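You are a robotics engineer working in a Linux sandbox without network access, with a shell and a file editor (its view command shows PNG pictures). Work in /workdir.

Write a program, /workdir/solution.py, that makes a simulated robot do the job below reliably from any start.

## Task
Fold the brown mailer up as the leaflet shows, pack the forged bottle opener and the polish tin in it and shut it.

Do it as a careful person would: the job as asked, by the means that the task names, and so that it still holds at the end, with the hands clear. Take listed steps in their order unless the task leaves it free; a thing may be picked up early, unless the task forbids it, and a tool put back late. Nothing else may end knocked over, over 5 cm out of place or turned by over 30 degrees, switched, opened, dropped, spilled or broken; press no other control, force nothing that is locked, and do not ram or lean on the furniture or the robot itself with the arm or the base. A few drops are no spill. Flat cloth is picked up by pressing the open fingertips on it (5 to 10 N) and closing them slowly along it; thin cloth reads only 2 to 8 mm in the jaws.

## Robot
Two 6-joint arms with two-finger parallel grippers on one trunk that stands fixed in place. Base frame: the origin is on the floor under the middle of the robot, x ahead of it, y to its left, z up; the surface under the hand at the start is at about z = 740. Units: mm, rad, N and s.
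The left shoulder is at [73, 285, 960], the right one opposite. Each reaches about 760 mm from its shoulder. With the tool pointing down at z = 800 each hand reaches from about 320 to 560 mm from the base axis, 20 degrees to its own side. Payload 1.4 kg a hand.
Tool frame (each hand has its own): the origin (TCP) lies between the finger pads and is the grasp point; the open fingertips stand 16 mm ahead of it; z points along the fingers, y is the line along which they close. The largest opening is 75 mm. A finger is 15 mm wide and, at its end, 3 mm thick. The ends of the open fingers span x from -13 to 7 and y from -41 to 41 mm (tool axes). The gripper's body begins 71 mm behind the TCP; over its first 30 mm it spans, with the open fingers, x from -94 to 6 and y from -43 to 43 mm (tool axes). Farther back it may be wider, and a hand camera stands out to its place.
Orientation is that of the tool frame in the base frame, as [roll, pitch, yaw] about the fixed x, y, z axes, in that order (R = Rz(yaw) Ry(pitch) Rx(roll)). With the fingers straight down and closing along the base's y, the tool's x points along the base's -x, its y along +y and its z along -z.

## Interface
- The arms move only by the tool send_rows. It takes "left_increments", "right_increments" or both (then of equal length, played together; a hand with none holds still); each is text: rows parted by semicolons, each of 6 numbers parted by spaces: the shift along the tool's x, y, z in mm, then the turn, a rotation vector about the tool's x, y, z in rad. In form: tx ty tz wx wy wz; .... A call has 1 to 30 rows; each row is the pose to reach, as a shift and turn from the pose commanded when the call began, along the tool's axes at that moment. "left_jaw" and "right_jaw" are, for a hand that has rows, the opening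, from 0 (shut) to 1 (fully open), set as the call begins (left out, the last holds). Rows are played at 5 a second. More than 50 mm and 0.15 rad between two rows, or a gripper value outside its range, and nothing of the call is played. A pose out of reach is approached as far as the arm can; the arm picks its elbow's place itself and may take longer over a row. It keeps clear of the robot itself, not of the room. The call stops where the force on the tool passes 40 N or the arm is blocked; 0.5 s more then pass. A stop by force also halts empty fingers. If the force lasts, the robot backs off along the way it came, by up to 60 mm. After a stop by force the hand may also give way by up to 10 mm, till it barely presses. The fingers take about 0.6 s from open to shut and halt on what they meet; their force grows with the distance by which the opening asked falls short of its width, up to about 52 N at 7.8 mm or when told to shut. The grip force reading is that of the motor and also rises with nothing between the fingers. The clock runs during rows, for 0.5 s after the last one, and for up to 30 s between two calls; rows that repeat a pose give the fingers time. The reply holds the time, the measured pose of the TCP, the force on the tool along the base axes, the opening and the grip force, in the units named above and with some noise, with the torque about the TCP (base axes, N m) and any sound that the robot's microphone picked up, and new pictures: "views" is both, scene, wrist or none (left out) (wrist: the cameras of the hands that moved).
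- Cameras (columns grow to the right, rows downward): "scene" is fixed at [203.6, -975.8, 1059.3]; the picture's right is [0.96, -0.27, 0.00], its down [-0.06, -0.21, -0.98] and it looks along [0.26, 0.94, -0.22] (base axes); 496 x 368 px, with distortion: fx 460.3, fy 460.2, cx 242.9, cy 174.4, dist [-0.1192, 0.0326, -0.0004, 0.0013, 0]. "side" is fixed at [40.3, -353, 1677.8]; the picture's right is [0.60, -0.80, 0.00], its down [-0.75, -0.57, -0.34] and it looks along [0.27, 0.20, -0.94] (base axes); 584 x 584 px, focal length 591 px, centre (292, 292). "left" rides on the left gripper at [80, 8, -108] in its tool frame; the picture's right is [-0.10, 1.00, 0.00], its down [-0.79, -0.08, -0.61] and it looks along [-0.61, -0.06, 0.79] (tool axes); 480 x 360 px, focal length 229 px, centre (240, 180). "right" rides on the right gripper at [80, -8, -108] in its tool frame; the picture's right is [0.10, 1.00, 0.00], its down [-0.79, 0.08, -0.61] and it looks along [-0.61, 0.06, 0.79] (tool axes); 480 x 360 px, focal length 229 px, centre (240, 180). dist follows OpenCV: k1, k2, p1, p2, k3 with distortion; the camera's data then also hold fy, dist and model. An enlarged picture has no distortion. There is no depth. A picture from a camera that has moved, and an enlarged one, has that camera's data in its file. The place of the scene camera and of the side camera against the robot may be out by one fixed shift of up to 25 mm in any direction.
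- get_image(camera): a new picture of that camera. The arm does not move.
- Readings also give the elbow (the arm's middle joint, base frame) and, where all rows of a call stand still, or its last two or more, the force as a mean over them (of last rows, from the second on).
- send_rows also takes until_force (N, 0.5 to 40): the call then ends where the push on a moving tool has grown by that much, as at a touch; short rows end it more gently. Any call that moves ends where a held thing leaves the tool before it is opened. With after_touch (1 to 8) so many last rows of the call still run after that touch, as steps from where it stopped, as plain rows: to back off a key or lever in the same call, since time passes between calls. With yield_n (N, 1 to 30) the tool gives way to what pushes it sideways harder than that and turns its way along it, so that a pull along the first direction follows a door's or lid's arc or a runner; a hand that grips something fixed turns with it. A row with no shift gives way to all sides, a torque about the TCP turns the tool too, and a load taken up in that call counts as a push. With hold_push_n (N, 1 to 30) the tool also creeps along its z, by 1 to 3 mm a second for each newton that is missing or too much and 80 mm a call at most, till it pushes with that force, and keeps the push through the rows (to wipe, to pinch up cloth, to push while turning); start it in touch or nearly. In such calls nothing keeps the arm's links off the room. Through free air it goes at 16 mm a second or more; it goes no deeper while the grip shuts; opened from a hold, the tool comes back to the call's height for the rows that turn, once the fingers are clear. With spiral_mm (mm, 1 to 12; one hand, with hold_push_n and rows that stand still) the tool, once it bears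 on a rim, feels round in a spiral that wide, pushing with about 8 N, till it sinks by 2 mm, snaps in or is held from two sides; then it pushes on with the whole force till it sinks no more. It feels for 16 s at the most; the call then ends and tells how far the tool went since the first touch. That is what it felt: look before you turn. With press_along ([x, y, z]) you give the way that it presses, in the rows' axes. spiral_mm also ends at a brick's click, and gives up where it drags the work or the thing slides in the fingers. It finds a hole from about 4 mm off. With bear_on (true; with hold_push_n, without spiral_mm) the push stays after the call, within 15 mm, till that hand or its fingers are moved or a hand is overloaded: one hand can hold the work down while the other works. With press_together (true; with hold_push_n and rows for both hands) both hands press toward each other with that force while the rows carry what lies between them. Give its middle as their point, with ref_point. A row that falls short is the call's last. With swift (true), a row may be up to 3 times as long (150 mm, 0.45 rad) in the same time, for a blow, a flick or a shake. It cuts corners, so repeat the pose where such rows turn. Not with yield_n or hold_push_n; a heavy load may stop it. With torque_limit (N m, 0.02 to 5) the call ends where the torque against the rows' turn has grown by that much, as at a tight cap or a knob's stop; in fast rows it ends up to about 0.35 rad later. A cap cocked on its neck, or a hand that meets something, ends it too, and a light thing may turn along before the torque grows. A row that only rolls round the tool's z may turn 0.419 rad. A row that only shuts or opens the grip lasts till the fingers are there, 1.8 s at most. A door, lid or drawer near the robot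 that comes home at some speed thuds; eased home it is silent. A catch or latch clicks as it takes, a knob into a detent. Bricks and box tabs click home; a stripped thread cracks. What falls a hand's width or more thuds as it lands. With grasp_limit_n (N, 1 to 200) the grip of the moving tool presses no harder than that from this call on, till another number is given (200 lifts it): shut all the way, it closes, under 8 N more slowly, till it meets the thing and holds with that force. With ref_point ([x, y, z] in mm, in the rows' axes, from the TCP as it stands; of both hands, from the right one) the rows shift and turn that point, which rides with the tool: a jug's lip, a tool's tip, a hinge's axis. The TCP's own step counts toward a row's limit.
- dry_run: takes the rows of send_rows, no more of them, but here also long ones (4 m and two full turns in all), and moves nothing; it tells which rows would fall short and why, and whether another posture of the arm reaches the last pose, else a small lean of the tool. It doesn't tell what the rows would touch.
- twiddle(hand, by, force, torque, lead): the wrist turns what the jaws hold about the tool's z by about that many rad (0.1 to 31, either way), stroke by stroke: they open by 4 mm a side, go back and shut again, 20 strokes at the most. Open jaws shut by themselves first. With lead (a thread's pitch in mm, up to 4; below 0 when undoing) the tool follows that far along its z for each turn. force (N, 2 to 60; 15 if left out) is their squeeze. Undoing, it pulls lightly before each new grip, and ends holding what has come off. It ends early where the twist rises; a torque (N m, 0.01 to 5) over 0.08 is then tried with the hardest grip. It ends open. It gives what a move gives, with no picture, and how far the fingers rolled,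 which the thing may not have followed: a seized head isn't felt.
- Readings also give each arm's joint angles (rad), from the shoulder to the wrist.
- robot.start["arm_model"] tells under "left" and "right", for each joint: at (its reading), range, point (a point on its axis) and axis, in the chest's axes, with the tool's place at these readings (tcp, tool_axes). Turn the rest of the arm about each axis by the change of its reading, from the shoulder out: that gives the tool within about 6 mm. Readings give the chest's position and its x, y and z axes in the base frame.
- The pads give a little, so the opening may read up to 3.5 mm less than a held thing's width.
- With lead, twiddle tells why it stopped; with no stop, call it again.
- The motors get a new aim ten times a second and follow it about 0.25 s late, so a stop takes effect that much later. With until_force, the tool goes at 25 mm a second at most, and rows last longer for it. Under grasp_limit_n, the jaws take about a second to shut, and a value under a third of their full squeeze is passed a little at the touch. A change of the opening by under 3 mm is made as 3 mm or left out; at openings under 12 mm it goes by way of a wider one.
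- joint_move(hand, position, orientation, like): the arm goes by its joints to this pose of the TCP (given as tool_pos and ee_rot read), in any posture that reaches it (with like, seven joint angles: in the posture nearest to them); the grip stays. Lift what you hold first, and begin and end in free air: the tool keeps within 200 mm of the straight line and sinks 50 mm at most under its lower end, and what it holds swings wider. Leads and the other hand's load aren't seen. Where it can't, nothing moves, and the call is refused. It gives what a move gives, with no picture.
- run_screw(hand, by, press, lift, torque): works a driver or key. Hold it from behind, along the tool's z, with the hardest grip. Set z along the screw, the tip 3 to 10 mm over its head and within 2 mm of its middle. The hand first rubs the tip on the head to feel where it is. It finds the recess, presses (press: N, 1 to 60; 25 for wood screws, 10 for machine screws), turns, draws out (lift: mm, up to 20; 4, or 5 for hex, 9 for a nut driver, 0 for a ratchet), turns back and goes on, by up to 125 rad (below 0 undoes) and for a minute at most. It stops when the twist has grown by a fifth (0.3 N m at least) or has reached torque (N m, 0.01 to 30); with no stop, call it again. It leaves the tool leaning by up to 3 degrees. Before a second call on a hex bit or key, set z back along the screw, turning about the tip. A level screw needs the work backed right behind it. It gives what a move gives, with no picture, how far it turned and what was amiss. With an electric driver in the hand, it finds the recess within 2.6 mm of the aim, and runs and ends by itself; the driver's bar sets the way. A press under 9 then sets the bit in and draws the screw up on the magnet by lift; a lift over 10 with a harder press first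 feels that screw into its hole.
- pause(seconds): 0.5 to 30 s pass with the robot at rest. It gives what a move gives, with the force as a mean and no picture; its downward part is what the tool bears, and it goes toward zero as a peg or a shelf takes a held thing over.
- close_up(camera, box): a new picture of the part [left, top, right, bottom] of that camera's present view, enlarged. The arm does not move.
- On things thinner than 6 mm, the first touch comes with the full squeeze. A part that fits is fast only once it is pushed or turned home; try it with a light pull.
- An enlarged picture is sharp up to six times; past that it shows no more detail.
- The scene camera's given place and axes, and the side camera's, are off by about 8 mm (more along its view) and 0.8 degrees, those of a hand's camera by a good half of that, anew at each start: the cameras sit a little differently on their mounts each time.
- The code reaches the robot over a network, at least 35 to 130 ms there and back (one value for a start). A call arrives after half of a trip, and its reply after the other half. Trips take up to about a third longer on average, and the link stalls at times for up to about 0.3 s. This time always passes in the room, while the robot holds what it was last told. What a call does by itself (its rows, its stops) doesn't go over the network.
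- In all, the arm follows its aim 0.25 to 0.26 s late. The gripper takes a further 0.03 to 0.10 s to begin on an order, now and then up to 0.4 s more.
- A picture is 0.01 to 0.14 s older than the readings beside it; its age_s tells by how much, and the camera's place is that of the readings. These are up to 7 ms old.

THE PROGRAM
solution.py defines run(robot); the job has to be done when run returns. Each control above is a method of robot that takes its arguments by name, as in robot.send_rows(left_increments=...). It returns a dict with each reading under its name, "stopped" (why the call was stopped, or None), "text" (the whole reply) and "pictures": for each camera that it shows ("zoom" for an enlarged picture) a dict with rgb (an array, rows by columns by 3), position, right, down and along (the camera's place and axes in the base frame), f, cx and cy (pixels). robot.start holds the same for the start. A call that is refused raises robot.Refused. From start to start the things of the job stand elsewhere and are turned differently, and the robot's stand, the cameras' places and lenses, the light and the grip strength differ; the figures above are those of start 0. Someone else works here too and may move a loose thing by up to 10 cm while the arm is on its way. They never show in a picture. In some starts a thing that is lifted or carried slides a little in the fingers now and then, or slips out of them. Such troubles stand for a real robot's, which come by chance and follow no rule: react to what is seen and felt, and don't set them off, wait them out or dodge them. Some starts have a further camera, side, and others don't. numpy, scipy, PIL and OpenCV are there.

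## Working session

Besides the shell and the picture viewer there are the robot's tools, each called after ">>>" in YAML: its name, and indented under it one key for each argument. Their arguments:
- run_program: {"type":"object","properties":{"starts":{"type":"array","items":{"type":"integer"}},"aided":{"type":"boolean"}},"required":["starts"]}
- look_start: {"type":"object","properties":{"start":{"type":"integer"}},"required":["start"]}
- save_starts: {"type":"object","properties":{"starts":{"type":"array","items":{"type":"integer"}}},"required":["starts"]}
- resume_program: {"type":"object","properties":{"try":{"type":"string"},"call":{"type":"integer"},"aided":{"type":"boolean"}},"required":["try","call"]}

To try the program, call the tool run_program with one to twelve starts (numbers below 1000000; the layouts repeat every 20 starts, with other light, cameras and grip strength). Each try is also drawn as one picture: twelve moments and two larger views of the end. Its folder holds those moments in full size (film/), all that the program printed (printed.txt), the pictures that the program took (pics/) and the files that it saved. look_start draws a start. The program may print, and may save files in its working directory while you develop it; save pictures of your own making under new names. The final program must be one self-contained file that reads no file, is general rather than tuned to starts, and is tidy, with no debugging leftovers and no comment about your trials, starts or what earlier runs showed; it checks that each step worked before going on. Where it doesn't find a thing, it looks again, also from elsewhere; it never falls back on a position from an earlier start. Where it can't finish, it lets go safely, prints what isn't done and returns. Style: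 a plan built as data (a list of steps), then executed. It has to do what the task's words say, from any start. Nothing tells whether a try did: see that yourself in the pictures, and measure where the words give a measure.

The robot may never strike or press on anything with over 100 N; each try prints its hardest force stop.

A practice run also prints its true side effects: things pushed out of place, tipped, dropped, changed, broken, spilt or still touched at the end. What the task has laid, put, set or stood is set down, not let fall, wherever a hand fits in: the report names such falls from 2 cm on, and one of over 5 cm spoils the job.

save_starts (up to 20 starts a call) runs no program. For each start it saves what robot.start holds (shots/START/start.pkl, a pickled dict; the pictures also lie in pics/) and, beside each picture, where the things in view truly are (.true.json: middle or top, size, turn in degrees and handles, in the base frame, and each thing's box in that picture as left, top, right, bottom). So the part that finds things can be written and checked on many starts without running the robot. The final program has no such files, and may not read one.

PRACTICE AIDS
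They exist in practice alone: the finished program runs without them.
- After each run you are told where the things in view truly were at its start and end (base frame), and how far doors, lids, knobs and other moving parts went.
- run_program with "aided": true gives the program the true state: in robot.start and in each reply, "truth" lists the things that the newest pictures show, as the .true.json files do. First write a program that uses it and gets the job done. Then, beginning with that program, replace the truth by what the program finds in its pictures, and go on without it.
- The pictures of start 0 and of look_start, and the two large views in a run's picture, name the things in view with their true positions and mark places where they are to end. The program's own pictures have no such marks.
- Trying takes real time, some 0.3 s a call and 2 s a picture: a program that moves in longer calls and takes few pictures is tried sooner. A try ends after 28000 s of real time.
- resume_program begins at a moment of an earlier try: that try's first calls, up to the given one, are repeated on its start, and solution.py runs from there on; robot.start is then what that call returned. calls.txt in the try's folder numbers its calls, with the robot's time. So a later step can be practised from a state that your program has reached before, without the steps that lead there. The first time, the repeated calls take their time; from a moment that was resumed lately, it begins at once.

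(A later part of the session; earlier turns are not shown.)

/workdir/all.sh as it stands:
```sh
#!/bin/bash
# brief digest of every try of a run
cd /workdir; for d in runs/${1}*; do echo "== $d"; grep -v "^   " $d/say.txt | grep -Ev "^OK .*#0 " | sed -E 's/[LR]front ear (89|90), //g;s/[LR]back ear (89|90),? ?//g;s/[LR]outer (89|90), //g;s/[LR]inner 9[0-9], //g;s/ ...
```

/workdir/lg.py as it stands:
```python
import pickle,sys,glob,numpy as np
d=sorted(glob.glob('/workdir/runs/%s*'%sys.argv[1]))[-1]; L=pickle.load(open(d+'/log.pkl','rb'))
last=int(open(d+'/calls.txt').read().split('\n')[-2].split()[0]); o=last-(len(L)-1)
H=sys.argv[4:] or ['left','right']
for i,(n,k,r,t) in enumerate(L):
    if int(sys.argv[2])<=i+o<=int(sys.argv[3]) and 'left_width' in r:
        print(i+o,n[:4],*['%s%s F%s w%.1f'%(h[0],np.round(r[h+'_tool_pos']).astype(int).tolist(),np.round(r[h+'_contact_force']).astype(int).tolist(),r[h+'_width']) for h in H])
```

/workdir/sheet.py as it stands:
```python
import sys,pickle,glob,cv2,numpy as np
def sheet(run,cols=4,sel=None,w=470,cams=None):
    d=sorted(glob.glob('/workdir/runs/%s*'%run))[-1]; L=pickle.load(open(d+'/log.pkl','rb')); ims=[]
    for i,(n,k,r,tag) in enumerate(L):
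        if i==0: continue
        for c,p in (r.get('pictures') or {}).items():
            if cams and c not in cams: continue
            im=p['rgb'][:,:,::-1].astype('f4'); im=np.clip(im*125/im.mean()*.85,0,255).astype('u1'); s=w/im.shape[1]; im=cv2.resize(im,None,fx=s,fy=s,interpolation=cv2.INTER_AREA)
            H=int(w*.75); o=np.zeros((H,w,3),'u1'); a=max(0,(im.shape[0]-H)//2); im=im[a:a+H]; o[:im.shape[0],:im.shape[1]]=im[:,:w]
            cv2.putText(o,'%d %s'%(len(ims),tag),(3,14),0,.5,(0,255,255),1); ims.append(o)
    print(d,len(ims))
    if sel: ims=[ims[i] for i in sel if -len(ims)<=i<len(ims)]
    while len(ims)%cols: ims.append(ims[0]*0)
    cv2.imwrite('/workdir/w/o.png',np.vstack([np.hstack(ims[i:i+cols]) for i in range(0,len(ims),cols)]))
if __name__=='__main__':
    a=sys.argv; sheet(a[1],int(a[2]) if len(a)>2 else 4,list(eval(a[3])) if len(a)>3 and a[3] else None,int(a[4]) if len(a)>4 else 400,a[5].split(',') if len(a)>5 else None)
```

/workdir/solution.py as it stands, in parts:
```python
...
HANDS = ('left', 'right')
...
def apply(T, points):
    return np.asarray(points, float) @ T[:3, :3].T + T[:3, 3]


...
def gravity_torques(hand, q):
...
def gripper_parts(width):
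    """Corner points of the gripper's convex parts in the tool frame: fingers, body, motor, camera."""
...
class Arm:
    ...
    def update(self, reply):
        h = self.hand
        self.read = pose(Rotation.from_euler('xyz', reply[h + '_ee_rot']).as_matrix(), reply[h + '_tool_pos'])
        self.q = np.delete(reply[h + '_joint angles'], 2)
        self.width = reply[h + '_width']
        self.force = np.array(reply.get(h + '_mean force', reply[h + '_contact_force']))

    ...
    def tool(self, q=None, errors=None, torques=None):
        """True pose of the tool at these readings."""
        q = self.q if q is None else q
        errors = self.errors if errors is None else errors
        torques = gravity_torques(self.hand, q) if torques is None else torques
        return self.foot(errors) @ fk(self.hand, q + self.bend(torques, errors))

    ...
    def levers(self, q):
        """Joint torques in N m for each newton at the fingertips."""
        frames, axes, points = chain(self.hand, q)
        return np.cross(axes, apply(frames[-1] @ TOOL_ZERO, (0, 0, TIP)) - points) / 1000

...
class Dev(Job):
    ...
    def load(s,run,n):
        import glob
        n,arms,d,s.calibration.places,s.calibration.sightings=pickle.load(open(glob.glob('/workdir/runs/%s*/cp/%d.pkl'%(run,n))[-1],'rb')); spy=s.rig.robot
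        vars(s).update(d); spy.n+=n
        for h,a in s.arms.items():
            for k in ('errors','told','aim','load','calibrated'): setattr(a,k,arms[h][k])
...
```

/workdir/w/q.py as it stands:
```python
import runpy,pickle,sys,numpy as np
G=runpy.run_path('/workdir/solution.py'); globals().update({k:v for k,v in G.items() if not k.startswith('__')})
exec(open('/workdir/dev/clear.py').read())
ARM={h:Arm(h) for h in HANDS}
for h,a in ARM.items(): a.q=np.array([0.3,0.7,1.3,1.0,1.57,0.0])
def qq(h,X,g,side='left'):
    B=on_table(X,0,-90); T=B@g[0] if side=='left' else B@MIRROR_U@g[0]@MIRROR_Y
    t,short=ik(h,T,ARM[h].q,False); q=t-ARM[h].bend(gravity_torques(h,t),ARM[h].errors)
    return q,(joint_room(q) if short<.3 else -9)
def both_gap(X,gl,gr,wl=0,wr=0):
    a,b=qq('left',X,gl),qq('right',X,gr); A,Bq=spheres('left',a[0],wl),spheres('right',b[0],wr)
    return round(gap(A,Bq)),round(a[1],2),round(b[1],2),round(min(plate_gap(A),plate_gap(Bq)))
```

>>> run_program:
  starts: [6,14,2,8]
  aided: true

```text
start 6: the program ran to its end; ended at 810 s after 333 calls; force stops 1, the hardest at 45 N; side effects: none; picture: runs/080_start6/film.png
truly, at the start (base frame, mm): brown mailer middle [508.0, 122.0, 741.0], turned 79.0 degrees; forged bottle opener middle [523.0, -261.0, 750.0], turned -133.0 degrees; brown mailer inside top [504.0, 123.0, 743.0], turned 79.0 degrees; polish tin middle [617.0, 431.0, 750.0], turned -136.0 degrees; brown mailer right lid wing middle [366.0, 258.0, 741.0], turned to 0.0 degrees (shut 90.0, open 0.0); brown mailer right back ear middle [451.0, 255.0, 741.0], turned to 0.0 degrees (shut 90.0, open 0.0); brown mailer right inner wall middle [544.0, 303.0, 741.0], turned to 0.0 degrees (shut 90.0, open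 0.0); brown mailer right wall top middle [538.0, 274.0, 741.0], turned to 0.0 degrees (shut 90.0, open 0.0)
truly, at the end (base frame, mm): brown mailer middle [363.0, -34.0, 741.0], turned -90.0 degrees; forged bottle opener middle [523.0, -261.0, 750.0], turned -133.0 degrees; brown mailer inside top [367.0, -34.0, 743.0], turned -90.0 degrees; polish tin middle [617.0, 431.0, 750.0], turned -136.0 degrees; brown mailer left inner wall middle [363.0, 84.0, 812.0], turned to 25.6 degrees (shut 90.0, open 0.0); brown mailer right inner wall middle [364.0, -211.0, 761.0], turned to 21.5 degrees (shut 90.0, open 0.0); brown mailer left wall top middle [363.0, 97.0, 787.0], turned to 43.4 degrees (shut 90.0, open 0.0); brown mailer right lid wing middle [499.0, -139.0, 817.0], turned to 0.1 degrees (shut 90.0, open 0.0); brown mailer right wall top middle [364.0, -188.0, 743.0], turned to 19.1 degrees (shut 90.0, open 0.0); brown mailer right back ear middle [421.0, -128.0, 777.0], turned to 91.0 degrees (shut 90.0, open 0.0); brown mailer left lid wing middle [499.0, 73.0, 817.0], turned to 0.2 degrees (shut 90.0, open 0.0); brown mailer right front ear middle [327.0, -126.0, 771.0], turned to 95.5 degrees (shut 90.0, open 0.0); brown mailer left outer wall middle [363.0, 81.0, 762.0], turned to 51.7 degrees (shut 90.0, open 0.0); brown mailer right outer wall middle [364.0, -159.0, 742.0], turned to 0.4 degrees (shut 90.0, open 0.0); brown mailer left back ear middle [421.0, 60.0, 777.0], turned to 93.6 degrees (shut 90.0, open 0.0); brown mailer left front ear middle [327.0, 59.0, 771.0], turned to 95.6 degrees (shut 90.0, open 0.0)
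truly, parts that move: brown mailer right lid wing turns from 90 (shut) to 0 (open) degrees: 0 at the start, 0 to 0.2 on the way, 0.1 at the end; brown mailer right back ear turns from 90 (shut) to 0 (open) degrees: 0 at the start, 0 to 153.3 on the way, 91 at the end; brown mailer right inner wall turns from 90 (shut) to 0 (open) degrees: 0 at the start, -0.7 to 44.8 on the way, 21.5 at the end; brown mailer right wall top turns from 90 (shut) to 0 (open) degrees: 0 at the start, -0.3 to 44.6 on the way, 19.1 at the end; brown mailer tuck flap turns from 90 (shut) to 0 (open) degrees: -0 at the start, -0.3 to 0.3 on the way, 0 at the end; brown mailer lid turns from 90 (shut) to 0 (open) degrees: -0 at the start, -0.8 to 0.2 on the way, -0.8 at the end; brown mailer back wall turns from 90 (shut) to 0 (open) degrees: -0 at the start, -0 to 83.6 on the way, 44 at the end; brown mailer left lid wing turns from 90 (shut) to 0 (open) degrees: 0 at the start, -0.1 to 0.3 on the way, 0.2 at the end

start 14: the program ran to its end; ended at 834 s after 333 calls; force stops 3, the hardest at 42 N; side effects: none; picture: runs/080_start14/film.png
truly, at the start (base frame, mm): brown mailer middle [334.0, -61.0, 741.0], turned -73.0 degrees; forged bottle opener middle [376.0, -364.0, 750.0], turned -136.0 degrees; brown mailer inside top [337.0, -60.0, 743.0], turned -73.0 degrees; polish tin middle [304.0, 308.0, 750.0], turned 63.0 degrees; brown mailer right wall top middle [380.0, -209.0, 741.0], turned to 0.0 degrees (shut 90.0, open 0.0); brown mailer right front ear middle [291.0, -199.0, 741.0], turned to -0.0 degrees (shut 90.0, open 0.0); brown mailer left inner wall middle [278.0, 115.0, 741.0], turned to 0.0 degrees (shut 90.0, open 0.0); brown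 mailer left wall top middle [287.0, 87.0, 741.0], turned to 0.0 degrees (shut 90.0, open 0.0); brown mailer right outer wall middle [371.0, -180.0, 741.0], turned to -0.0 degrees (shut 90.0, open 0.0); brown mailer right inner wall middle [389.0, -237.0, 741.0], turned to 0.0 degrees (shut 90.0, open 0.0); brown mailer left outer wall middle [296.0, 58.0, 741.0], turned to -0.0 degrees (shut 90.0, open 0.0); brown mailer left back ear middle [376.0, 78.0, 741.0], turned to 0.0 degrees (shut 90.0, open 0.0); brown mailer right back ear middle [447.0, -151.0, 741.0], turned to 0.0 degrees (shut 90.0, open 0.0); brown mailer left front ear middle [220.0, 29.0, 741.0], turned to -0.0 degrees (shut 90.0, open 0.0); brown mailer left lid wing middle [460.0, 90.0, 741.0], turned to 0.0 degrees (shut 90.0, open 0.0); brown mailer front wall middle [255.0, -86.0, 741.0], turned to 0.0 degrees (shut 90.0, open 0.0)
truly, at the end (base frame, mm): brown mailer middle [386.0, -7.0, 741.0], turned -87.0 degrees; forged bottle opener middle [401.0, -9.0, 753.0], turned -86.0 degrees; brown mailer inside top [390.0, -7.0, 743.0], turned -87.0 degrees; polish tin middle [304.0, 308.0, 750.0], turned 63.0 degrees; brown mailer left lid wing middle [440.0, 102.0, 851.0], turned to 0.3 degrees (shut 90.0, open 0.0); brown mailer right lid wing middle [450.0, -110.0, 851.0], turned to 0.1 degrees (shut 90.0, open 0.0); brown mailer left wall top middle [381.0, 88.0, 795.0], turned to 81.3 degrees (shut 90.0, open 0.0); brown mailer right wall top middle [390.0, -102.0, 795.0], turned to 87.1 degrees (shut 90.0, open 0.0); brown mailer right front ear middle [358.0, -103.0, 767.0], turned to 89.5 degrees (shut 90.0, open 0.0); brown mailer left front ear middle [349.0, 87.0, 767.0], turned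 to 89.5 degrees (shut 90.0, open 0.0); brown mailer left outer wall middle [381.0, 92.0, 768.0], turned to 89.5 degrees (shut 90.0, open 0.0); brown mailer right outer wall middle [390.0, -105.0, 768.0], turned to 89.5 degrees (shut 90.0, open 0.0); brown mailer left inner wall middle [382.0, 85.0, 770.0], turned to 97.9 degrees (shut 90.0, open 0.0); brown mailer right inner wall middle [390.0, -98.0, 769.0], turned to 92.1 degrees (shut 90.0, open 0.0); brown mailer left back ear middle [413.0, 90.0, 767.0], turned to 89.5 degrees (shut 90.0, open 0.0); brown mailer right back ear middle [422.0, -100.0, 767.0], turned to 89.5 degrees (shut 90.0, open 0.0)
truly, parts that move: brown mailer right wall top turns from 90 (shut) to 0 (open) degrees: 0 at the start, -0.2 to 98.1 on the way, 87.1 at the end; brown mailer right front ear turns from 90 (shut) to 0 (open) degrees: -0 at the start, -5.5 to 160.7 on the way, 89.5 at the end; brown mailer left inner wall turns from 90 (shut) to 0 (open) degrees: 0 at the start, -0.2 to 111.3 on the way, 97.9 at the end; brown mailer left wall top turns from 90 (shut) to 0 (open) degrees: 0 at the start, -0.2 to 89.4 on the way, 81.3 at the end; brown mailer right outer wall turns from 90 (shut) to 0 (open) degrees: -0 at the start, -0.2 to 90.5 on the way, 89.5 at the end; brown mailer right inner wall turns from 90 (shut) to 0 (open) degrees: 0 at the start, -0.5 to 111 on the way, 92.1 at the end; brown mailer left outer wall turns from 90 (shut) to 0 (open) degrees: -0 at the start, -0.2 to 90.1 on the way, 89.5 at the end; brown mailer left back ear turns from 90 (shut) to 0 (open) degrees: 0 at the start, 0 to 154.8 on the way, 89.5 at the end

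start 2: the program ran to its end; ended at 759 s after 341 calls; force stops 1, the hardest at 47 N; side effects: none; picture: runs/080_start2/film.png
truly, at the start (base frame, mm): brown mailer middle [340.0, 3.0, 741.0], turned -109.0 degrees; forged bottle opener middle [543.0, -180.0, 750.0], turned -156.0 degrees; brown mailer inside top [344.0, 2.0, 743.0], turned -109.0 degrees; polish tin middle [529.0, 232.0, 750.0], turned 66.0 degrees; brown mailer right inner wall middle [281.0, -171.0, 741.0], turned to 0.0 degrees (shut 90.0, open 0.0); brown mailer right wall top middle [290.0, -143.0, 741.0], turned to 0.0 degrees (shut 90.0, open 0.0); brown mailer right back ear middle [379.0, -136.0, 741.0], turned to 0.0 degrees (shut 90.0, open 0.0); brown mailer left inner wall middle [400.0, 178.0, 741.0], turned to 0.0 degrees (shut 90.0, open 0.0); brown mailer right outer wall middle [300.0, -115.0, 741.0], turned to -0.0 degrees (shut 90.0, open 0.0); brown mailer right lid wing middle [463.0, -151.0, 741.0], turned to 0.0 degrees (shut 90.0, open 0.0); brown mailer left wall top middle [391.0, 150.0, 741.0], turned to 0.0 degrees (shut 90.0, open 0.0); brown mailer left front ear middle [302.0, 143.0, 741.0], turned to -0.0 degrees (shut 90.0, open 0.0); brown mailer right front ear middle [224.0, -83.0, 741.0], turned to -0.0 degrees (shut 90.0, open 0.0)
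truly, at the end (base frame, mm): brown mailer middle [371.0, -36.0, 742.0], turned -90.0 degrees; forged bottle opener middle [385.0, -377.0, 750.0], turned -156.0 degrees; brown mailer inside top [375.0, -36.0, 743.0], turned -90.0 degrees; polish tin middle [529.0, 232.0, 750.0], turned 66.0 degrees; brown mailer right inner wall middle [370.0, -214.0, 760.0], turned to 18.8 degrees (shut 90.0, open 0.0); brown mailer left inner wall middle [372.0, 141.0, 761.0], turned to 22.9 degrees (shut 90.0, open 0.0); brown mailer right front ear middle [310.0, -155.0, 766.0], turned to -1.1 degrees (shut 90.0, open 0.0); brown mailer left front ear middle [315.0, 84.0, 767.0], turned to 7.8 degrees (shut 90.0, open 0.0); brown mailer right wall top middle [370.0, -191.0, 743.0], turned to 19.1 degrees (shut 90.0, open 0.0); brown mailer left wall top middle [372.0, 119.0, 743.0], turned to 18.6 degrees (shut 90.0, open 0.0); brown mailer right outer wall middle [370.0, -161.0, 741.0], turned to -0.0 degrees (shut 90.0, open 0.0); brown mailer right back ear middle [431.0, -131.0, 777.0], turned to 90.5 degrees (shut 90.0, open 0.0); brown mailer left outer wall middle [372.0, 89.0, 741.0], turned to -0.0 degrees (shut 90.0, open 0.0); brown mailer left back ear middle [432.0, 59.0, 777.0], turned to 89.8 degrees (shut 90.0, open 0.0); brown mailer right lid wing middle [511.0, -143.0, 811.0], turned to 0.2 degrees (shut 90.0, open 0.0); brown mailer left lid wing middle [513.0, 69.0, 811.0], turned to 0.1 degrees (shut 90.0, open 0.0)
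truly, parts that move: brown mailer right inner wall turns from 90 (shut) to 0 (open) degrees: 0 at the start, -0.6 to 42.3 on the way, 18.8 at the end; brown mailer right wall top turns from 90 (shut) to 0 (open) degrees: 0 at the start, -0.1 to 48 on the way, 19.1 at the end; brown mailer right back ear turns from 90 (shut) to 0 (open) degrees: 0 at the start, 0 to 157.4 on the way, 90.5 at the end; brown mailer left inner wall turns from 90 (shut) to 0 (open) degrees: 0 at the start, -0.6 to 49 on the way, 22.9 at the end; brown mailer right outer wall turns from 90 (shut) to 0 (open) degrees: -0 at the start, -0.3 to 2.9 on the way, -0 at the end; brown mailer right lid wing turns from 90 (shut) to 0 (open) degrees: 0 at the start, 0 to 0.2 on the way, 0.2 at the end; brown mailer left wall top turns from 90 (shut) to 0 (open) degrees: 0 at the start, -0.2 to 43.9 on the way, 18.6 at the end; brown mailer left front ear turns from 90 (shut) to 0 (open) degrees: -0 at the start, -4.6 to 17 on the way, 7.8 at the end

start 8: the program ran to its end; ended at 188 s after 72 calls; force stops 0; side effects: none; picture: runs/080_start8/film.png
truly, at the start (base frame, mm): brown mailer middle [374.0, 99.0, 741.0], turned -58.0 degrees; forged bottle opener middle [540.0, -219.0, 750.0], turned 145.0 degrees; brown mailer inside top [378.0, 101.0, 743.0], turned -58.0 degrees; polish tin middle [710.0, 210.0, 750.0], turned 165.0 degrees; brown mailer left outer wall middle [307.0, 204.0, 741.0], turned to -0.0 degrees (shut 90.0, open 0.0); brown mailer left wall top middle [291.0, 229.0, 741.0], turned to 0.0 degrees (shut 90.0, open 0.0); brown mailer left back ear middle [379.0, 243.0, 741.0], turned to 0.0 degrees (shut 90.0, open 0.0); brown mailer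 left inner wall middle [276.0, 254.0, 741.0], turned to 0.0 degrees (shut 90.0, open 0.0); brown mailer left front ear middle [241.0, 156.0, 741.0], turned to -0.0 degrees (shut 90.0, open 0.0); brown mailer back wall middle [445.0, 143.0, 741.0], turned to -0.0 degrees (shut 90.0, open 0.0); brown mailer left lid wing middle [457.0, 277.0, 741.0], turned to 0.0 degrees (shut 90.0, open 0.0); brown mailer front wall middle [305.0, 54.0, 741.0], turned to 0.0 degrees (shut 90.0, open 0.0); brown mailer lid middle [513.0, 187.0, 741.0], turned to -0.0 degrees (shut 90.0, open 0.0); brown mailer right outer wall middle [441.0, -7.0, 741.0], turned to -0.0 degrees (shut 90.0, open 0.0); brown mailer right back ear middle [507.0, 41.0, 741.0], turned to 0.0 degrees (shut 90.0, open 0.0); brown mailer tuck flap middle [579.0, 228.0, 741.0], turned to -0.0 degrees (shut 90.0, open 0.0)
truly, at the end (base frame, mm): brown mailer middle [374.0, 99.0, 741.0], turned -58.0 degrees; forged bottle opener middle [540.0, -219.0, 750.0], turned 145.0 degrees; brown mailer inside top [378.0, 101.0, 743.0], turned -58.0 degrees; polish tin middle [710.0, 210.0, 750.0], turned 165.0 degrees; brown mailer left lid wing middle [457.0, 277.0, 741.0], turned to 0.0 degrees (shut 90.0, open 0.0); brown mailer left back ear middle [379.0, 243.0, 741.0], turned to 0.0 degrees (shut 90.0, open 0.0); brown mailer lid middle [513.0, 187.0, 741.0], turned to -0.0 degrees (shut 90.0, open 0.0); brown mailer back wall middle [445.0, 143.0, 741.0], turned to -0.0 degrees (shut 90.0, open 0.0); brown mailer left outer wall middle [307.0, 204.0, 741.0], turned to -0.0 degrees (shut 90.0, open 0.0); brown mailer left wall top middle [291.0, 229.0, 741.0], turned to 0.0 degrees (shut 90.0, open 0.0);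 brown mailer tuck flap middle [579.0, 228.0, 741.0], turned to -0.0 degrees (shut 90.0, open 0.0); brown mailer left inner wall middle [276.0, 254.0, 741.0], turned to 0.0 degrees (shut 90.0, open 0.0); brown mailer left front ear middle [241.0, 156.0, 741.0], turned to -0.0 degrees (shut 90.0, open 0.0); brown mailer right lid wing middle [571.0, 98.0, 741.0], turned to 0.0 degrees (shut 90.0, open 0.0); brown mailer right back ear middle [507.0, 41.0, 741.0], turned to 0.0 degrees (shut 90.0, open 0.0); brown mailer right front ear middle [369.0, -46.0, 741.0], turned to -0.0 degrees (shut 90.0, open 0.0)
truly, parts that move: brown mailer left outer wall turns from 90 (shut) to 0 (open) degrees: -0 at the start, -0 to -0 on the way, -0 at the end; brown mailer left wall top turns from 90 (shut) to 0 (open) degrees: 0 at the start, 0 to 0 on the way, 0 at the end; brown mailer left back ear turns from 90 (shut) to 0 (open) degrees: 0 at the start, 0 to 0 on the way, 0 at the end; brown mailer left inner wall turns from 90 (shut) to 0 (open) degrees: 0 at the start, 0 to 0 on the way, 0 at the end; brown mailer left front ear turns from 90 (shut) to 0 (open) degrees: -0 at the start, -0 to -0 on the way, -0 at the end; brown mailer back wall turns from 90 (shut) to 0 (open) degrees: -0 at the start, -0 to -0 on the way, -0 at the end; brown mailer left lid wing turns from 90 (shut) to 0 (open) degrees: 0 at the start, 0 to 0 on the way, 0 at the end; brown mailer front wall turns from 90 (shut) to 0 (open) degrees: 0 at the start, 0 to 0 on the way, 0 at the end
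```

```bash
cd /workdir; ./all.sh 080
```

```text
== runs/080_start14
  TROUBLE bring_home 14 stopped in row 6 (left hand): the force on the tool passed its limit at 40 N (the readings are from after the  ['bring_home:1355', 'drag_blank:1391']
NOT bring_home #0 n=21 t=52 0.91 [311. -31. -81.]
OK  bring_home #1 n=29 t=66 0.90 [304.  -4. -89.]
  TROUBLE crease_front_ear l 179 the left hand has missed the card []
NOT crease_front_ear l #0 n=186 t=485 0.79 [376. -19. -92.] Lfront ear -0/1 Rinner 16/22
  TROUBLE crease_front_ear l 192 the left hand has missed the card []
NOT crease_front_ear l #1 n=199 t=515 0.80 [369. -34. -91.] Lfront ear -0/8 Rinner 15/22
OK  bring_home #2 n=206 t=530 0.78 [392.  -2. -90.] Lfront ear 0/8 Rinner 16/22
  TROUBLE crease_front_ear l 209 stopped in row 8 (right hand): the force on the tool passed its limit at 42 N (the readings are from after the ['crease_front_ear:1559', 'press:1010', 'move:935']
NOT crease_front_ear l #2 n=214 t=545 0.77 [391.  -3. -91.] Lfront ear 0/8
OK  crease_front_ear l #3 n=229 t=593 0.80 [388.  -1. -90.] Lfront ear 96/95
  ~~ 258 heard: click, click
  ~~ 281 heard: click, click
  TROUBLE pack o 299 stopped in row 2 (right hand): the force on the tool passed its limit at 40 N (the readings are from after the ['pack:1302', 'set_down:1281']
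NOT pack o #0 n=304 t=771 0.81 [375.  -5. -87.] opener [ 364. -363.   43.] true [401.0, -9.0, 753.0] -86.0 0
  TROUBLE pack o 310 the opener is not to be seen ['pack:1298']
NOT pack o #1 n=313 t=791 0.79 [375.  -7. -87.] opener [ 364. -363.   43.] true [401.0, -9.0, 753.0] -86.0 0
  TROUBLE pack o 319 the opener is not to be seen ['pack:1298']
NOT pack o #2 n=322 t=810 0.80 [373.  -6. -87.] opener [ 364. -363.   43.] true [401.0, -9.0, 753.0] -86.0 0
  TROUBLE pack o 328 the opener is not to be seen ['pack:1298']
NOT pack o #3 n=331 t=830 0.81 [375.  -6. -87.] opener [ 364. -363.   43.] true [401.0, -9.0, 753.0] -86.0 0
FAILED could not pack the opener
real 1144 s [386, -7, 741] -87 0 | back 89, front 89, lid -2, 
== runs/080_start2
NOT bring_home #0 n=28 t=64 0.90 [296.   5. -95.]
NOT bring_home #1 n=36 t=78 0.90 [293.   1. -94.]
NOT bring_home #2 n=44 t=91 0.89 [298.  -0. -93.]
NOT bring_home #3 n=52 t=104 0.88 [293.   1. -92.]
NOT bring_home #4 n=60 t=118 0.89 [293.   2. -92.]
NOT bring_home #5 n=68 t=131 0.88 [289.   5. -91.]
NOT bring_home #6 n=76 t=144 0.89 [294.   1. -93.]
NOT bring_home #7 n=84 t=158 0.89 [294.   0. -93.]
NOT bring_home #8 n=92 t=171 0.89 [293.   2. -93.]
NOT bring_home #9 n=100 t=184 0.88 [296.   1. -92.]
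NOT bring_home #10 n=108 t=198 0.90 [301.  -3. -93.]
NOT bring_home #11 n=116 t=211 0.90 [295.   2. -92.]
NOT bring_home #12 n=124 t=224 0.89 [295.   2. -92.]
NOT bring_home #13 n=132 t=238 0.89 [295.   3. -93.]
NOT bring_home #14 n=140 t=251 0.88 [295.   4. -93.]
OK  bring_home #15 n=148 t=264 0.90 [299.  -1. -93.]
  TROUBLE crease_front_ear l 298 the left hand has missed the card []
NOT crease_front_ear l #0 n=305 t=680 0.81 [377. -15. -91.] Lfront ear 1/1
  TROUBLE crease_front_ear l 311 the left hand has missed the card []
NOT crease_front_ear l #1 n=318 t=710 0.79 [373. -27. -90.] Lfront ear 0/4
  TROUBLE crease_front_ear l 321 stopped in row 7 (right hand): the force on the tool passed its limit at 47 N (the readings are from after the ['crease_front_ear:1559', 'press:1010', 'move:935']
NOT crease_front_ear l #2 n=326 t=724 0.80 [372. -28. -91.] Lfront ear 0/4
  TROUBLE crease_front_ear l 332 the left hand has missed the card []
NOT crease_front_ear l #3 n=339 t=755 0.84 [370. -33. -90.] Lfront ear 0/8
FAILED could not draw the mailer to its working place
real 961 s [371, -36, 742] -90 0 | back 40, front 82, Lfront ear 8, Linner 23, Lrim 19, Rinner 19, Rrim 19
== runs/080_start6
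NOT bring_home #0 n=18 t=49 0.91 [433. -47.  37.]
NOT bring_home #1 n=26 t=66 0.83 [342. -53.   7.]
NOT bring_home #2 n=34 t=83 0.76 [297. -57. -20.]
NOT bring_home #3 n=42 t=101 0.76 [268. -47. -55.]
NOT bring_home #4 n=50 t=117 0.89 [275.  -9. -79.]
NOT bring_home #5 n=58 t=132 0.90 [284.  -2. -84.]
NOT bring_home #6 n=66 t=146 0.89 [287.   0. -83.]
NOT bring_home #7 n=74 t=160 0.91 [287.   0. -83.]
NOT bring_home #8 n=82 t=173 0.90 [286.  -1. -83.]
NOT bring_home #9 n=90 t=187 0.90 [284.  -3. -85.]
NOT bring_home #10 n=98 t=201 0.89 [293.   2. -85.]
NOT bring_home #11 n=106 t=215 0.88 [293.  -0. -86.]
NOT bring_home #12 n=114 t=229 0.87 [293.  -0. -86.]
NOT bring_home #13 n=122 t=242 0.90 [296.  -0. -88.]
NOT bring_home #14 n=130 t=256 0.90 [305.   4. -86.]
OK  bring_home #15 n=138 t=269 0.86 [306.  -0. -89.]
  TROUBLE roll_first_side 322 stopped in row 3 (left hand): the force on the tool passed its limit at 45 N (the readings are from after the  ['roll_first_side:1627', 'roll:1599', 'move:935']
NOT roll_first_side #0 n=331 t=804 0.71 [363. -29. -89.] back 44/44 Louter 51/52 Lrim 5/43 Linner 67/26
FAILED could not draw the mailer to its working place
real 1165 s [363, -34, 741] -90 0 | back 44, front 80, Lback ear 94, Lfront ear 96, Linner 26, Louter 52, Lrim 43, Rback ear 91, Rfront ear 96, Rinner 22, Rrim 19
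== runs/080_start8
  TROUBLE park o 18 the opener is not where it was seen []
NOT park o #0 n=20 t=57 opener [ 538. -225.  -30.] true [540.0, -219.0, 750.0] 145.0 0
  TROUBLE park o 28 the opener is not where it was seen []
NOT park o #1 n=30 t=82 opener [ 537. -224.  -30.] true [540.0, -219.0, 750.0] 145.0 0
  TROUBLE park o 38 the opener is not where it was seen []
NOT park o #2 n=40 t=108 opener [ 537. -224.  -30.] true [540.0, -219.0, 750.0] 145.0 0
  TROUBLE park o 48 the opener is not where it was seen []
NOT park o #3 n=50 t=133 opener [ 537. -224.  -30.] true [540.0, -219.0, 750.0] 145.0 0
  TROUBLE park o 58 the opener is not where it was seen []
NOT park o #4 n=60 t=159 opener [ 537. -225.  -30.] true [540.0, -219.0, 750.0] 145.0 0
  TROUBLE park o 68 the opener is not where it was seen []
NOT park o #5 n=70 t=185 opener [ 537. -225.  -31.] true [540.0, -219.0, 750.0] 145.0 0
FAILED could not put the opener aside
real 169 s [374, 99, 741] -58 0 | 
```

```bash
cd /workdir; grep -E "park|home|calib" runs/080_start2/say.txt | head -8; python3 lg.py 080_start2 20 44;  python3 lg.py 080_start14 10 16
```

```text
OK  calibrate #0 n=7 t=22 off [-0.4  2.7  0.3] 0.90 [ 340.    6. -109.] err [0. 0. 0.]
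OK  park o #0 n=20 t=49 opener [ 386. -376.   24.] true [385.0, -377.0, 750.0] -156.0 0
NOT bring_home #0 n=28 t=64 0.90 [296.   5. -95.] err [-0.1 -0.4 -0.2]
NOT bring_home #1 n=36 t=78 0.90 [293.   1. -94.] err [ 0.4 -0.4 -0.3]
NOT bring_home #2 n=44 t=91 0.89 [298.  -0. -93.] err [-0.3 -0.7 -0.4]
NOT bring_home #3 n=52 t=104 0.88 [293.   1. -92.] err [-0.2  0.1 -0.2]
NOT bring_home #4 n=60 t=118 0.89 [293.   2. -92.] err [ 0.6 -0.5 -0.1]
NOT bring_home #5 n=68 t=131 0.88 [289.   5. -91.] err [-0.1 -0.8 -0.3]
20 send l[293, 296, 1001] F[0, 0, 0] w74.9 r[358, -390, 855] F[0, 1, -2] w28.4
21 send l[395, 175, 821] F[-1, 0, 0] w0.0 r[358, -390, 855] F[1, 0, -1] w28.4
22 send l[395, 175, 821] F[-2, 2, 1] w0.0 r[281, -172, 821] F[0, -1, 0] w0.0
23 send l[395, 176, 760] F[0, 0, 1] w0.0 r[279, -173, 761] F[0, 0, 1] w0.0
24 send l[393, 176, 757] F[2, 0, 7] w0.0 r[279, -173, 758] F[-2, 0, 7] w0.0
25 send l[292, 180, 758] F[6, 0, 10] w0.0 r[322, -187, 760] F[0, 1, 0] w0.0
26 send l[297, 178, 758] F[-3, 2, 4] w0.0 r[308, -187, 758] F[3, 1, 2] w0.0
27 send l[301, 179, 818] F[2, -1, -3] w0.0 r[305, -189, 820] F[0, -1, -2] w0.0
28 send l[249, 236, 962] F[1, 1, 0] w74.9 r[251, -238, 959] F[0, -1, -2] w74.9
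29 send l[305, 183, 820] F[1, 0, 1] w0.0 r[251, -238, 959] F[0, 0, -2] w74.9
30 send l[305, 183, 819] F[-1, 0, 2] w0.0 r[279, -185, 823] F[-3, -3, 1] w0.0
31 send l[306, 183, 759] F[1, 0, 1] w0.0 r[279, -184, 761] F[-1, 0, 2] w0.0
32 send l[305, 183, 758] F[-1, 0, 5] w0.0 r[278, -182, 758] F[-1, 0, 4] w0.0
33 send l[294, 178, 758] F[4, 2, 7] w0.0 r[324, -185, 760] F[-2, 0, 2] w0.0
34 send l[297, 178, 758] F[-4, 2, 9] w0.0 r[311, -186, 758] F[1, -1, 6] w0.0
35 send l[299, 179, 819] F[0, 0, -2] w0.0 r[304, -190, 819] F[1, 0, -2] w0.0
36 send l[248, 237, 961] F[1, 1, 1] w74.9 r[249, -237, 960] F[1, 0, -1] w74.9
37 send l[298, 181, 820] F[-1, 1, 2] w0.0 r[249, -237, 960] F[0, 0, -1] w74.9
38 send l[298, 181, 820] F[0, 1, 1] w0.0 r[280, -187, 820] F[-2, -2, 2] w0.0
39 send l[298, 180, 759] F[0, 0, 1] w0.0 r[277, -188, 761] F[0, 0, 2] w0.0
40 send l[297, 179, 758] F[1, 0, 6] w0.0 r[277, -186, 758] F[-3, -2, 3] w0.0
41 send l[310, 166, 758] F[0, 0, 3] w0.0 r[325, -183, 759] F[-2, -1, 0] w0.0
42 send l[308, 170, 758] F[4, -4, 9] w0.0 r[312, -185, 758] F[3, 2, 0] w0.0
43 send l[299, 178, 818] F[0, 1, -3] w0.0 r[304, -190, 819] F[1, 0, 0] w0.0
44 send l[250, 235, 960] F[3, 0, 0] w74.6 r[250, -238, 962] F[1, 0, 1] w74.9
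10 send l[273, 109, 819] F[0, 0, 3] w0.0 r[300, -297, 1002] F[1, 0, 0] w74.9
11 send l[272, 109, 818] F[0, 0, 1] w0.0 r[386, -232, 822] F[3, 0, 0] w0.0
12 send l[270, 109, 759] F[-2, 2, 2] w0.0 r[384, -233, 761] F[0, 0, 2] w0.0
13 send l[270, 110, 759] F[0, 0, 9] w0.0 r[382, -231, 759] F[-1, -1, 4] w0.0
14 send l[292, 153, 759] F[-1, 1, 1] w0.0 r[339, -202, 759] F[-3, -1, 2] w0.0
15 send l[293, 153, 759] F[-2, 1, 2] w10.1 r[339, -202, 759] F[-1, -1, 1] w0.0
16 send l[293, 153, 759] F[-1, 2, 3] w10.1 r[337, -201, 759] F[2, 2, 1] w10.1
```

```bash
cd /workdir; cat > w/h1.py <<'E'
# contact heights and forces of presses, by the calibrated model
exec(open('w/q.py').read())
import glob
for d in sorted(glob.glob('runs/%s*'%sys.argv[1])):
    L=pickle.load(open(d+'/log.pkl','rb')); K=pickle.load(open(d+'/looks.pkl','rb')); print(d); last=None
    for i,(n,k,r,tag) in enumerate(L):
        if 'left_width' not in r or not any(t in tag for t in ('ear','flap','second','rim')): continue
        E=[x for x in K if x[0]<=i]
        if not E: continue
        for h in HANDS:
            a=ARM[h]; a.errors=E[-1][5][h]; a.update(r)
            if a.width<0.5 and a.force[2]>9 and (tag,h)!=last:
                T=a.tool(torques=gravity_torques(h,a.q)+a.levers(a.q)@a.force); z=apply(T,gripper_parts(0)[0][:4].tolist()+gripper_parts(0)[2][:4].tolist())[:,2].min()-743
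                if z<15: print('  %3d %-22s %s z %.1f F'%(i,tag,h[0],z),a.force.round()); last=(tag,h)
E
python3 w/h1.py 080_start14;python3 w/h1.py 080_start2; python3 lg.py 080_start14 176 183;  python3 lg.py 080_start14 207 210; python3 lg.py 080_start14 294 300 right; python3 lg.py 080_start6 318 323; sed -n 1597,1600p runs/080_start6/solution.py; python3 sheet.py 080_start8 4 'range(14,22)' 360
```

```text
runs/080_start14
   42 lift_side_flap l       r z 3.0 F [ 1.  2. 23.]
   55 crease_rim l           r z 2.9 F [ 2.  1. 24.]
   69 lift_side_flap r       l z 4.7 F [ 1.  2. 27.]
   82 crease_rim r           l z 4.3 F [ 1.  1. 26.]
   96 lift_back_ear l        r z -1.6 F [-1. -1. 26.]
  109 crease_back_ear l      r z -2.0 F [-1. -1. 25.]
  121 lift_back_ear r        l z 1.1 F [-1.  0. 25.]
  134 crease_back_ear r      l z -0.7 F [-2.  3. 29.]
  176 crease_front_ear l     r z -0.7 F [ 3.  1. 14.]
  232 crease_front_ear r     l z 1.1 F [ 2.  0. 18.]
  271 roll_second_side       l z 0.5 F [-1.  1. 26.]
runs/080_start2
  161 lift_side_flap l       r z 7.2 F [-1. -1. 26.]
  174 crease_rim l           r z 6.7 F [ 0. -2. 27.]
  188 lift_side_flap r       l z 4.9 F [ 1.  0. 25.]
  201 crease_rim r           l z 4.1 F [ 1.  0. 26.]
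  215 lift_back_ear l        r z 0.3 F [-2. -2. 25.]
  228 crease_back_ear l      r z 0.6 F [-1. -3. 25.]
  240 lift_back_ear r        l z 0.1 F [-1.  2. 25.]
  253 crease_back_ear r      l z 0.8 F [-1.  1. 25.]
  295 crease_front_ear l     r z 2.2 F [ 2. -2. 19.]
176 send l[345, 237, 961] F[0, 0, 0] w74.9 r[379, -143, 758] F[2, 1, 14] w0.0
177 send l[336, 119, 852] F[-3, 2, 1] w43.9 r[379, -143, 758] F[2, 1, 14] w0.0
178 send l[337, 118, 792] F[0, -1, 1] w43.9 r[379, -143, 758] F[2, 1, 14] w0.0
179 send l[346, 116, 792] F[-2, 0, 4] w13.0 r[379, -143, 758] F[2, 1, 14] w0.0
180 send l[346, 116, 792] F[1, 1, 1] w22.7 r[379, -143, 758] F[2, 1, 14] w0.0
181 send l[346, 116, 792] F[1, 0, 1] w22.7 r[376, -139, 760] F[2, 2, 16] w9.4
182 send l[350, 114, 827] F[1, 1, -1] w22.7 r[376, -139, 760] F[2, 2, 14] w9.4
183 send l[351, 136, 876] F[0, -1, 0] w22.7 r[376, -139, 760] F[4, 1, 16] w9.4
207 send l[346, 234, 957] F[1, 0, 0] w74.9 r[395, -174, 850] F[3, 1, 0] w0.0
208 send l[346, 234, 957] F[0, -1, -1] w74.9 r[398, -146, 760] F[-4, -4, 8] w0.0
209 send l[346, 234, 957] F[0, 0, 1] w74.9 r[395, -144, 759] F[5, 0, 6] w0.0
210 send l[346, 235, 957] F[2, 0, 0] w74.9 r[396, -145, 760] F[2, 1, 5] w0.0
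294 send r[363, -367, 788] F[1, 0, -5] w18.4
295 send r[369, -220, 784] F[-1, 0, -2] w18.4
296 send r[389, -3, 827] F[-3, -4, -2] w18.4
297 send r[390, -7, 777] F[-4, -3, 12] w18.0
298 send r[390, -8, 769] F[-9, -1, 29] w18.7
299 send r[391, -8, 767] F[1, 2, 4] w27.7
300 send r[391, -8, 767] F[0, 1, 5] w27.7
318 send l[367, 205, 772] F[1, 1, 3] w0.0 r[381, -118, 765] F[5, 0, 18] w2.1
319 send l[366, 67, 828] F[-2, 3, 0] w0.0 r[381, -120, 765] F[4, 0, 19] w2.1
320 send l[366, 85, 827] F[2, 1, 2] w39.8 r[381, -120, 764] F[3, 1, 19] w2.1
321 send l[367, 80, 811] F[-6, 9, 33] w39.1 r[381, -120, 764] F[7, 1, 16] w2.3
322 send l[371, 76, 817] F[-3, 1, 16] w29.9 r[386, -118, 770] F[2, 2, 4] w2.1
323 send l[371, 79, 817] F[-3, 3, 18] w39.6 r[386, -119, 769] F[1, 1, 6] w2.1
    for inner in (45, 65):
        place = flap(89, 90, inner, 30, 1.5)
        job.move(side, finger(place, 0, place[0] + 100, (3, -4)), jaw=place[0] + 100, step=6)
    job.note('65')
/workdir/runs/080_start8 64
```

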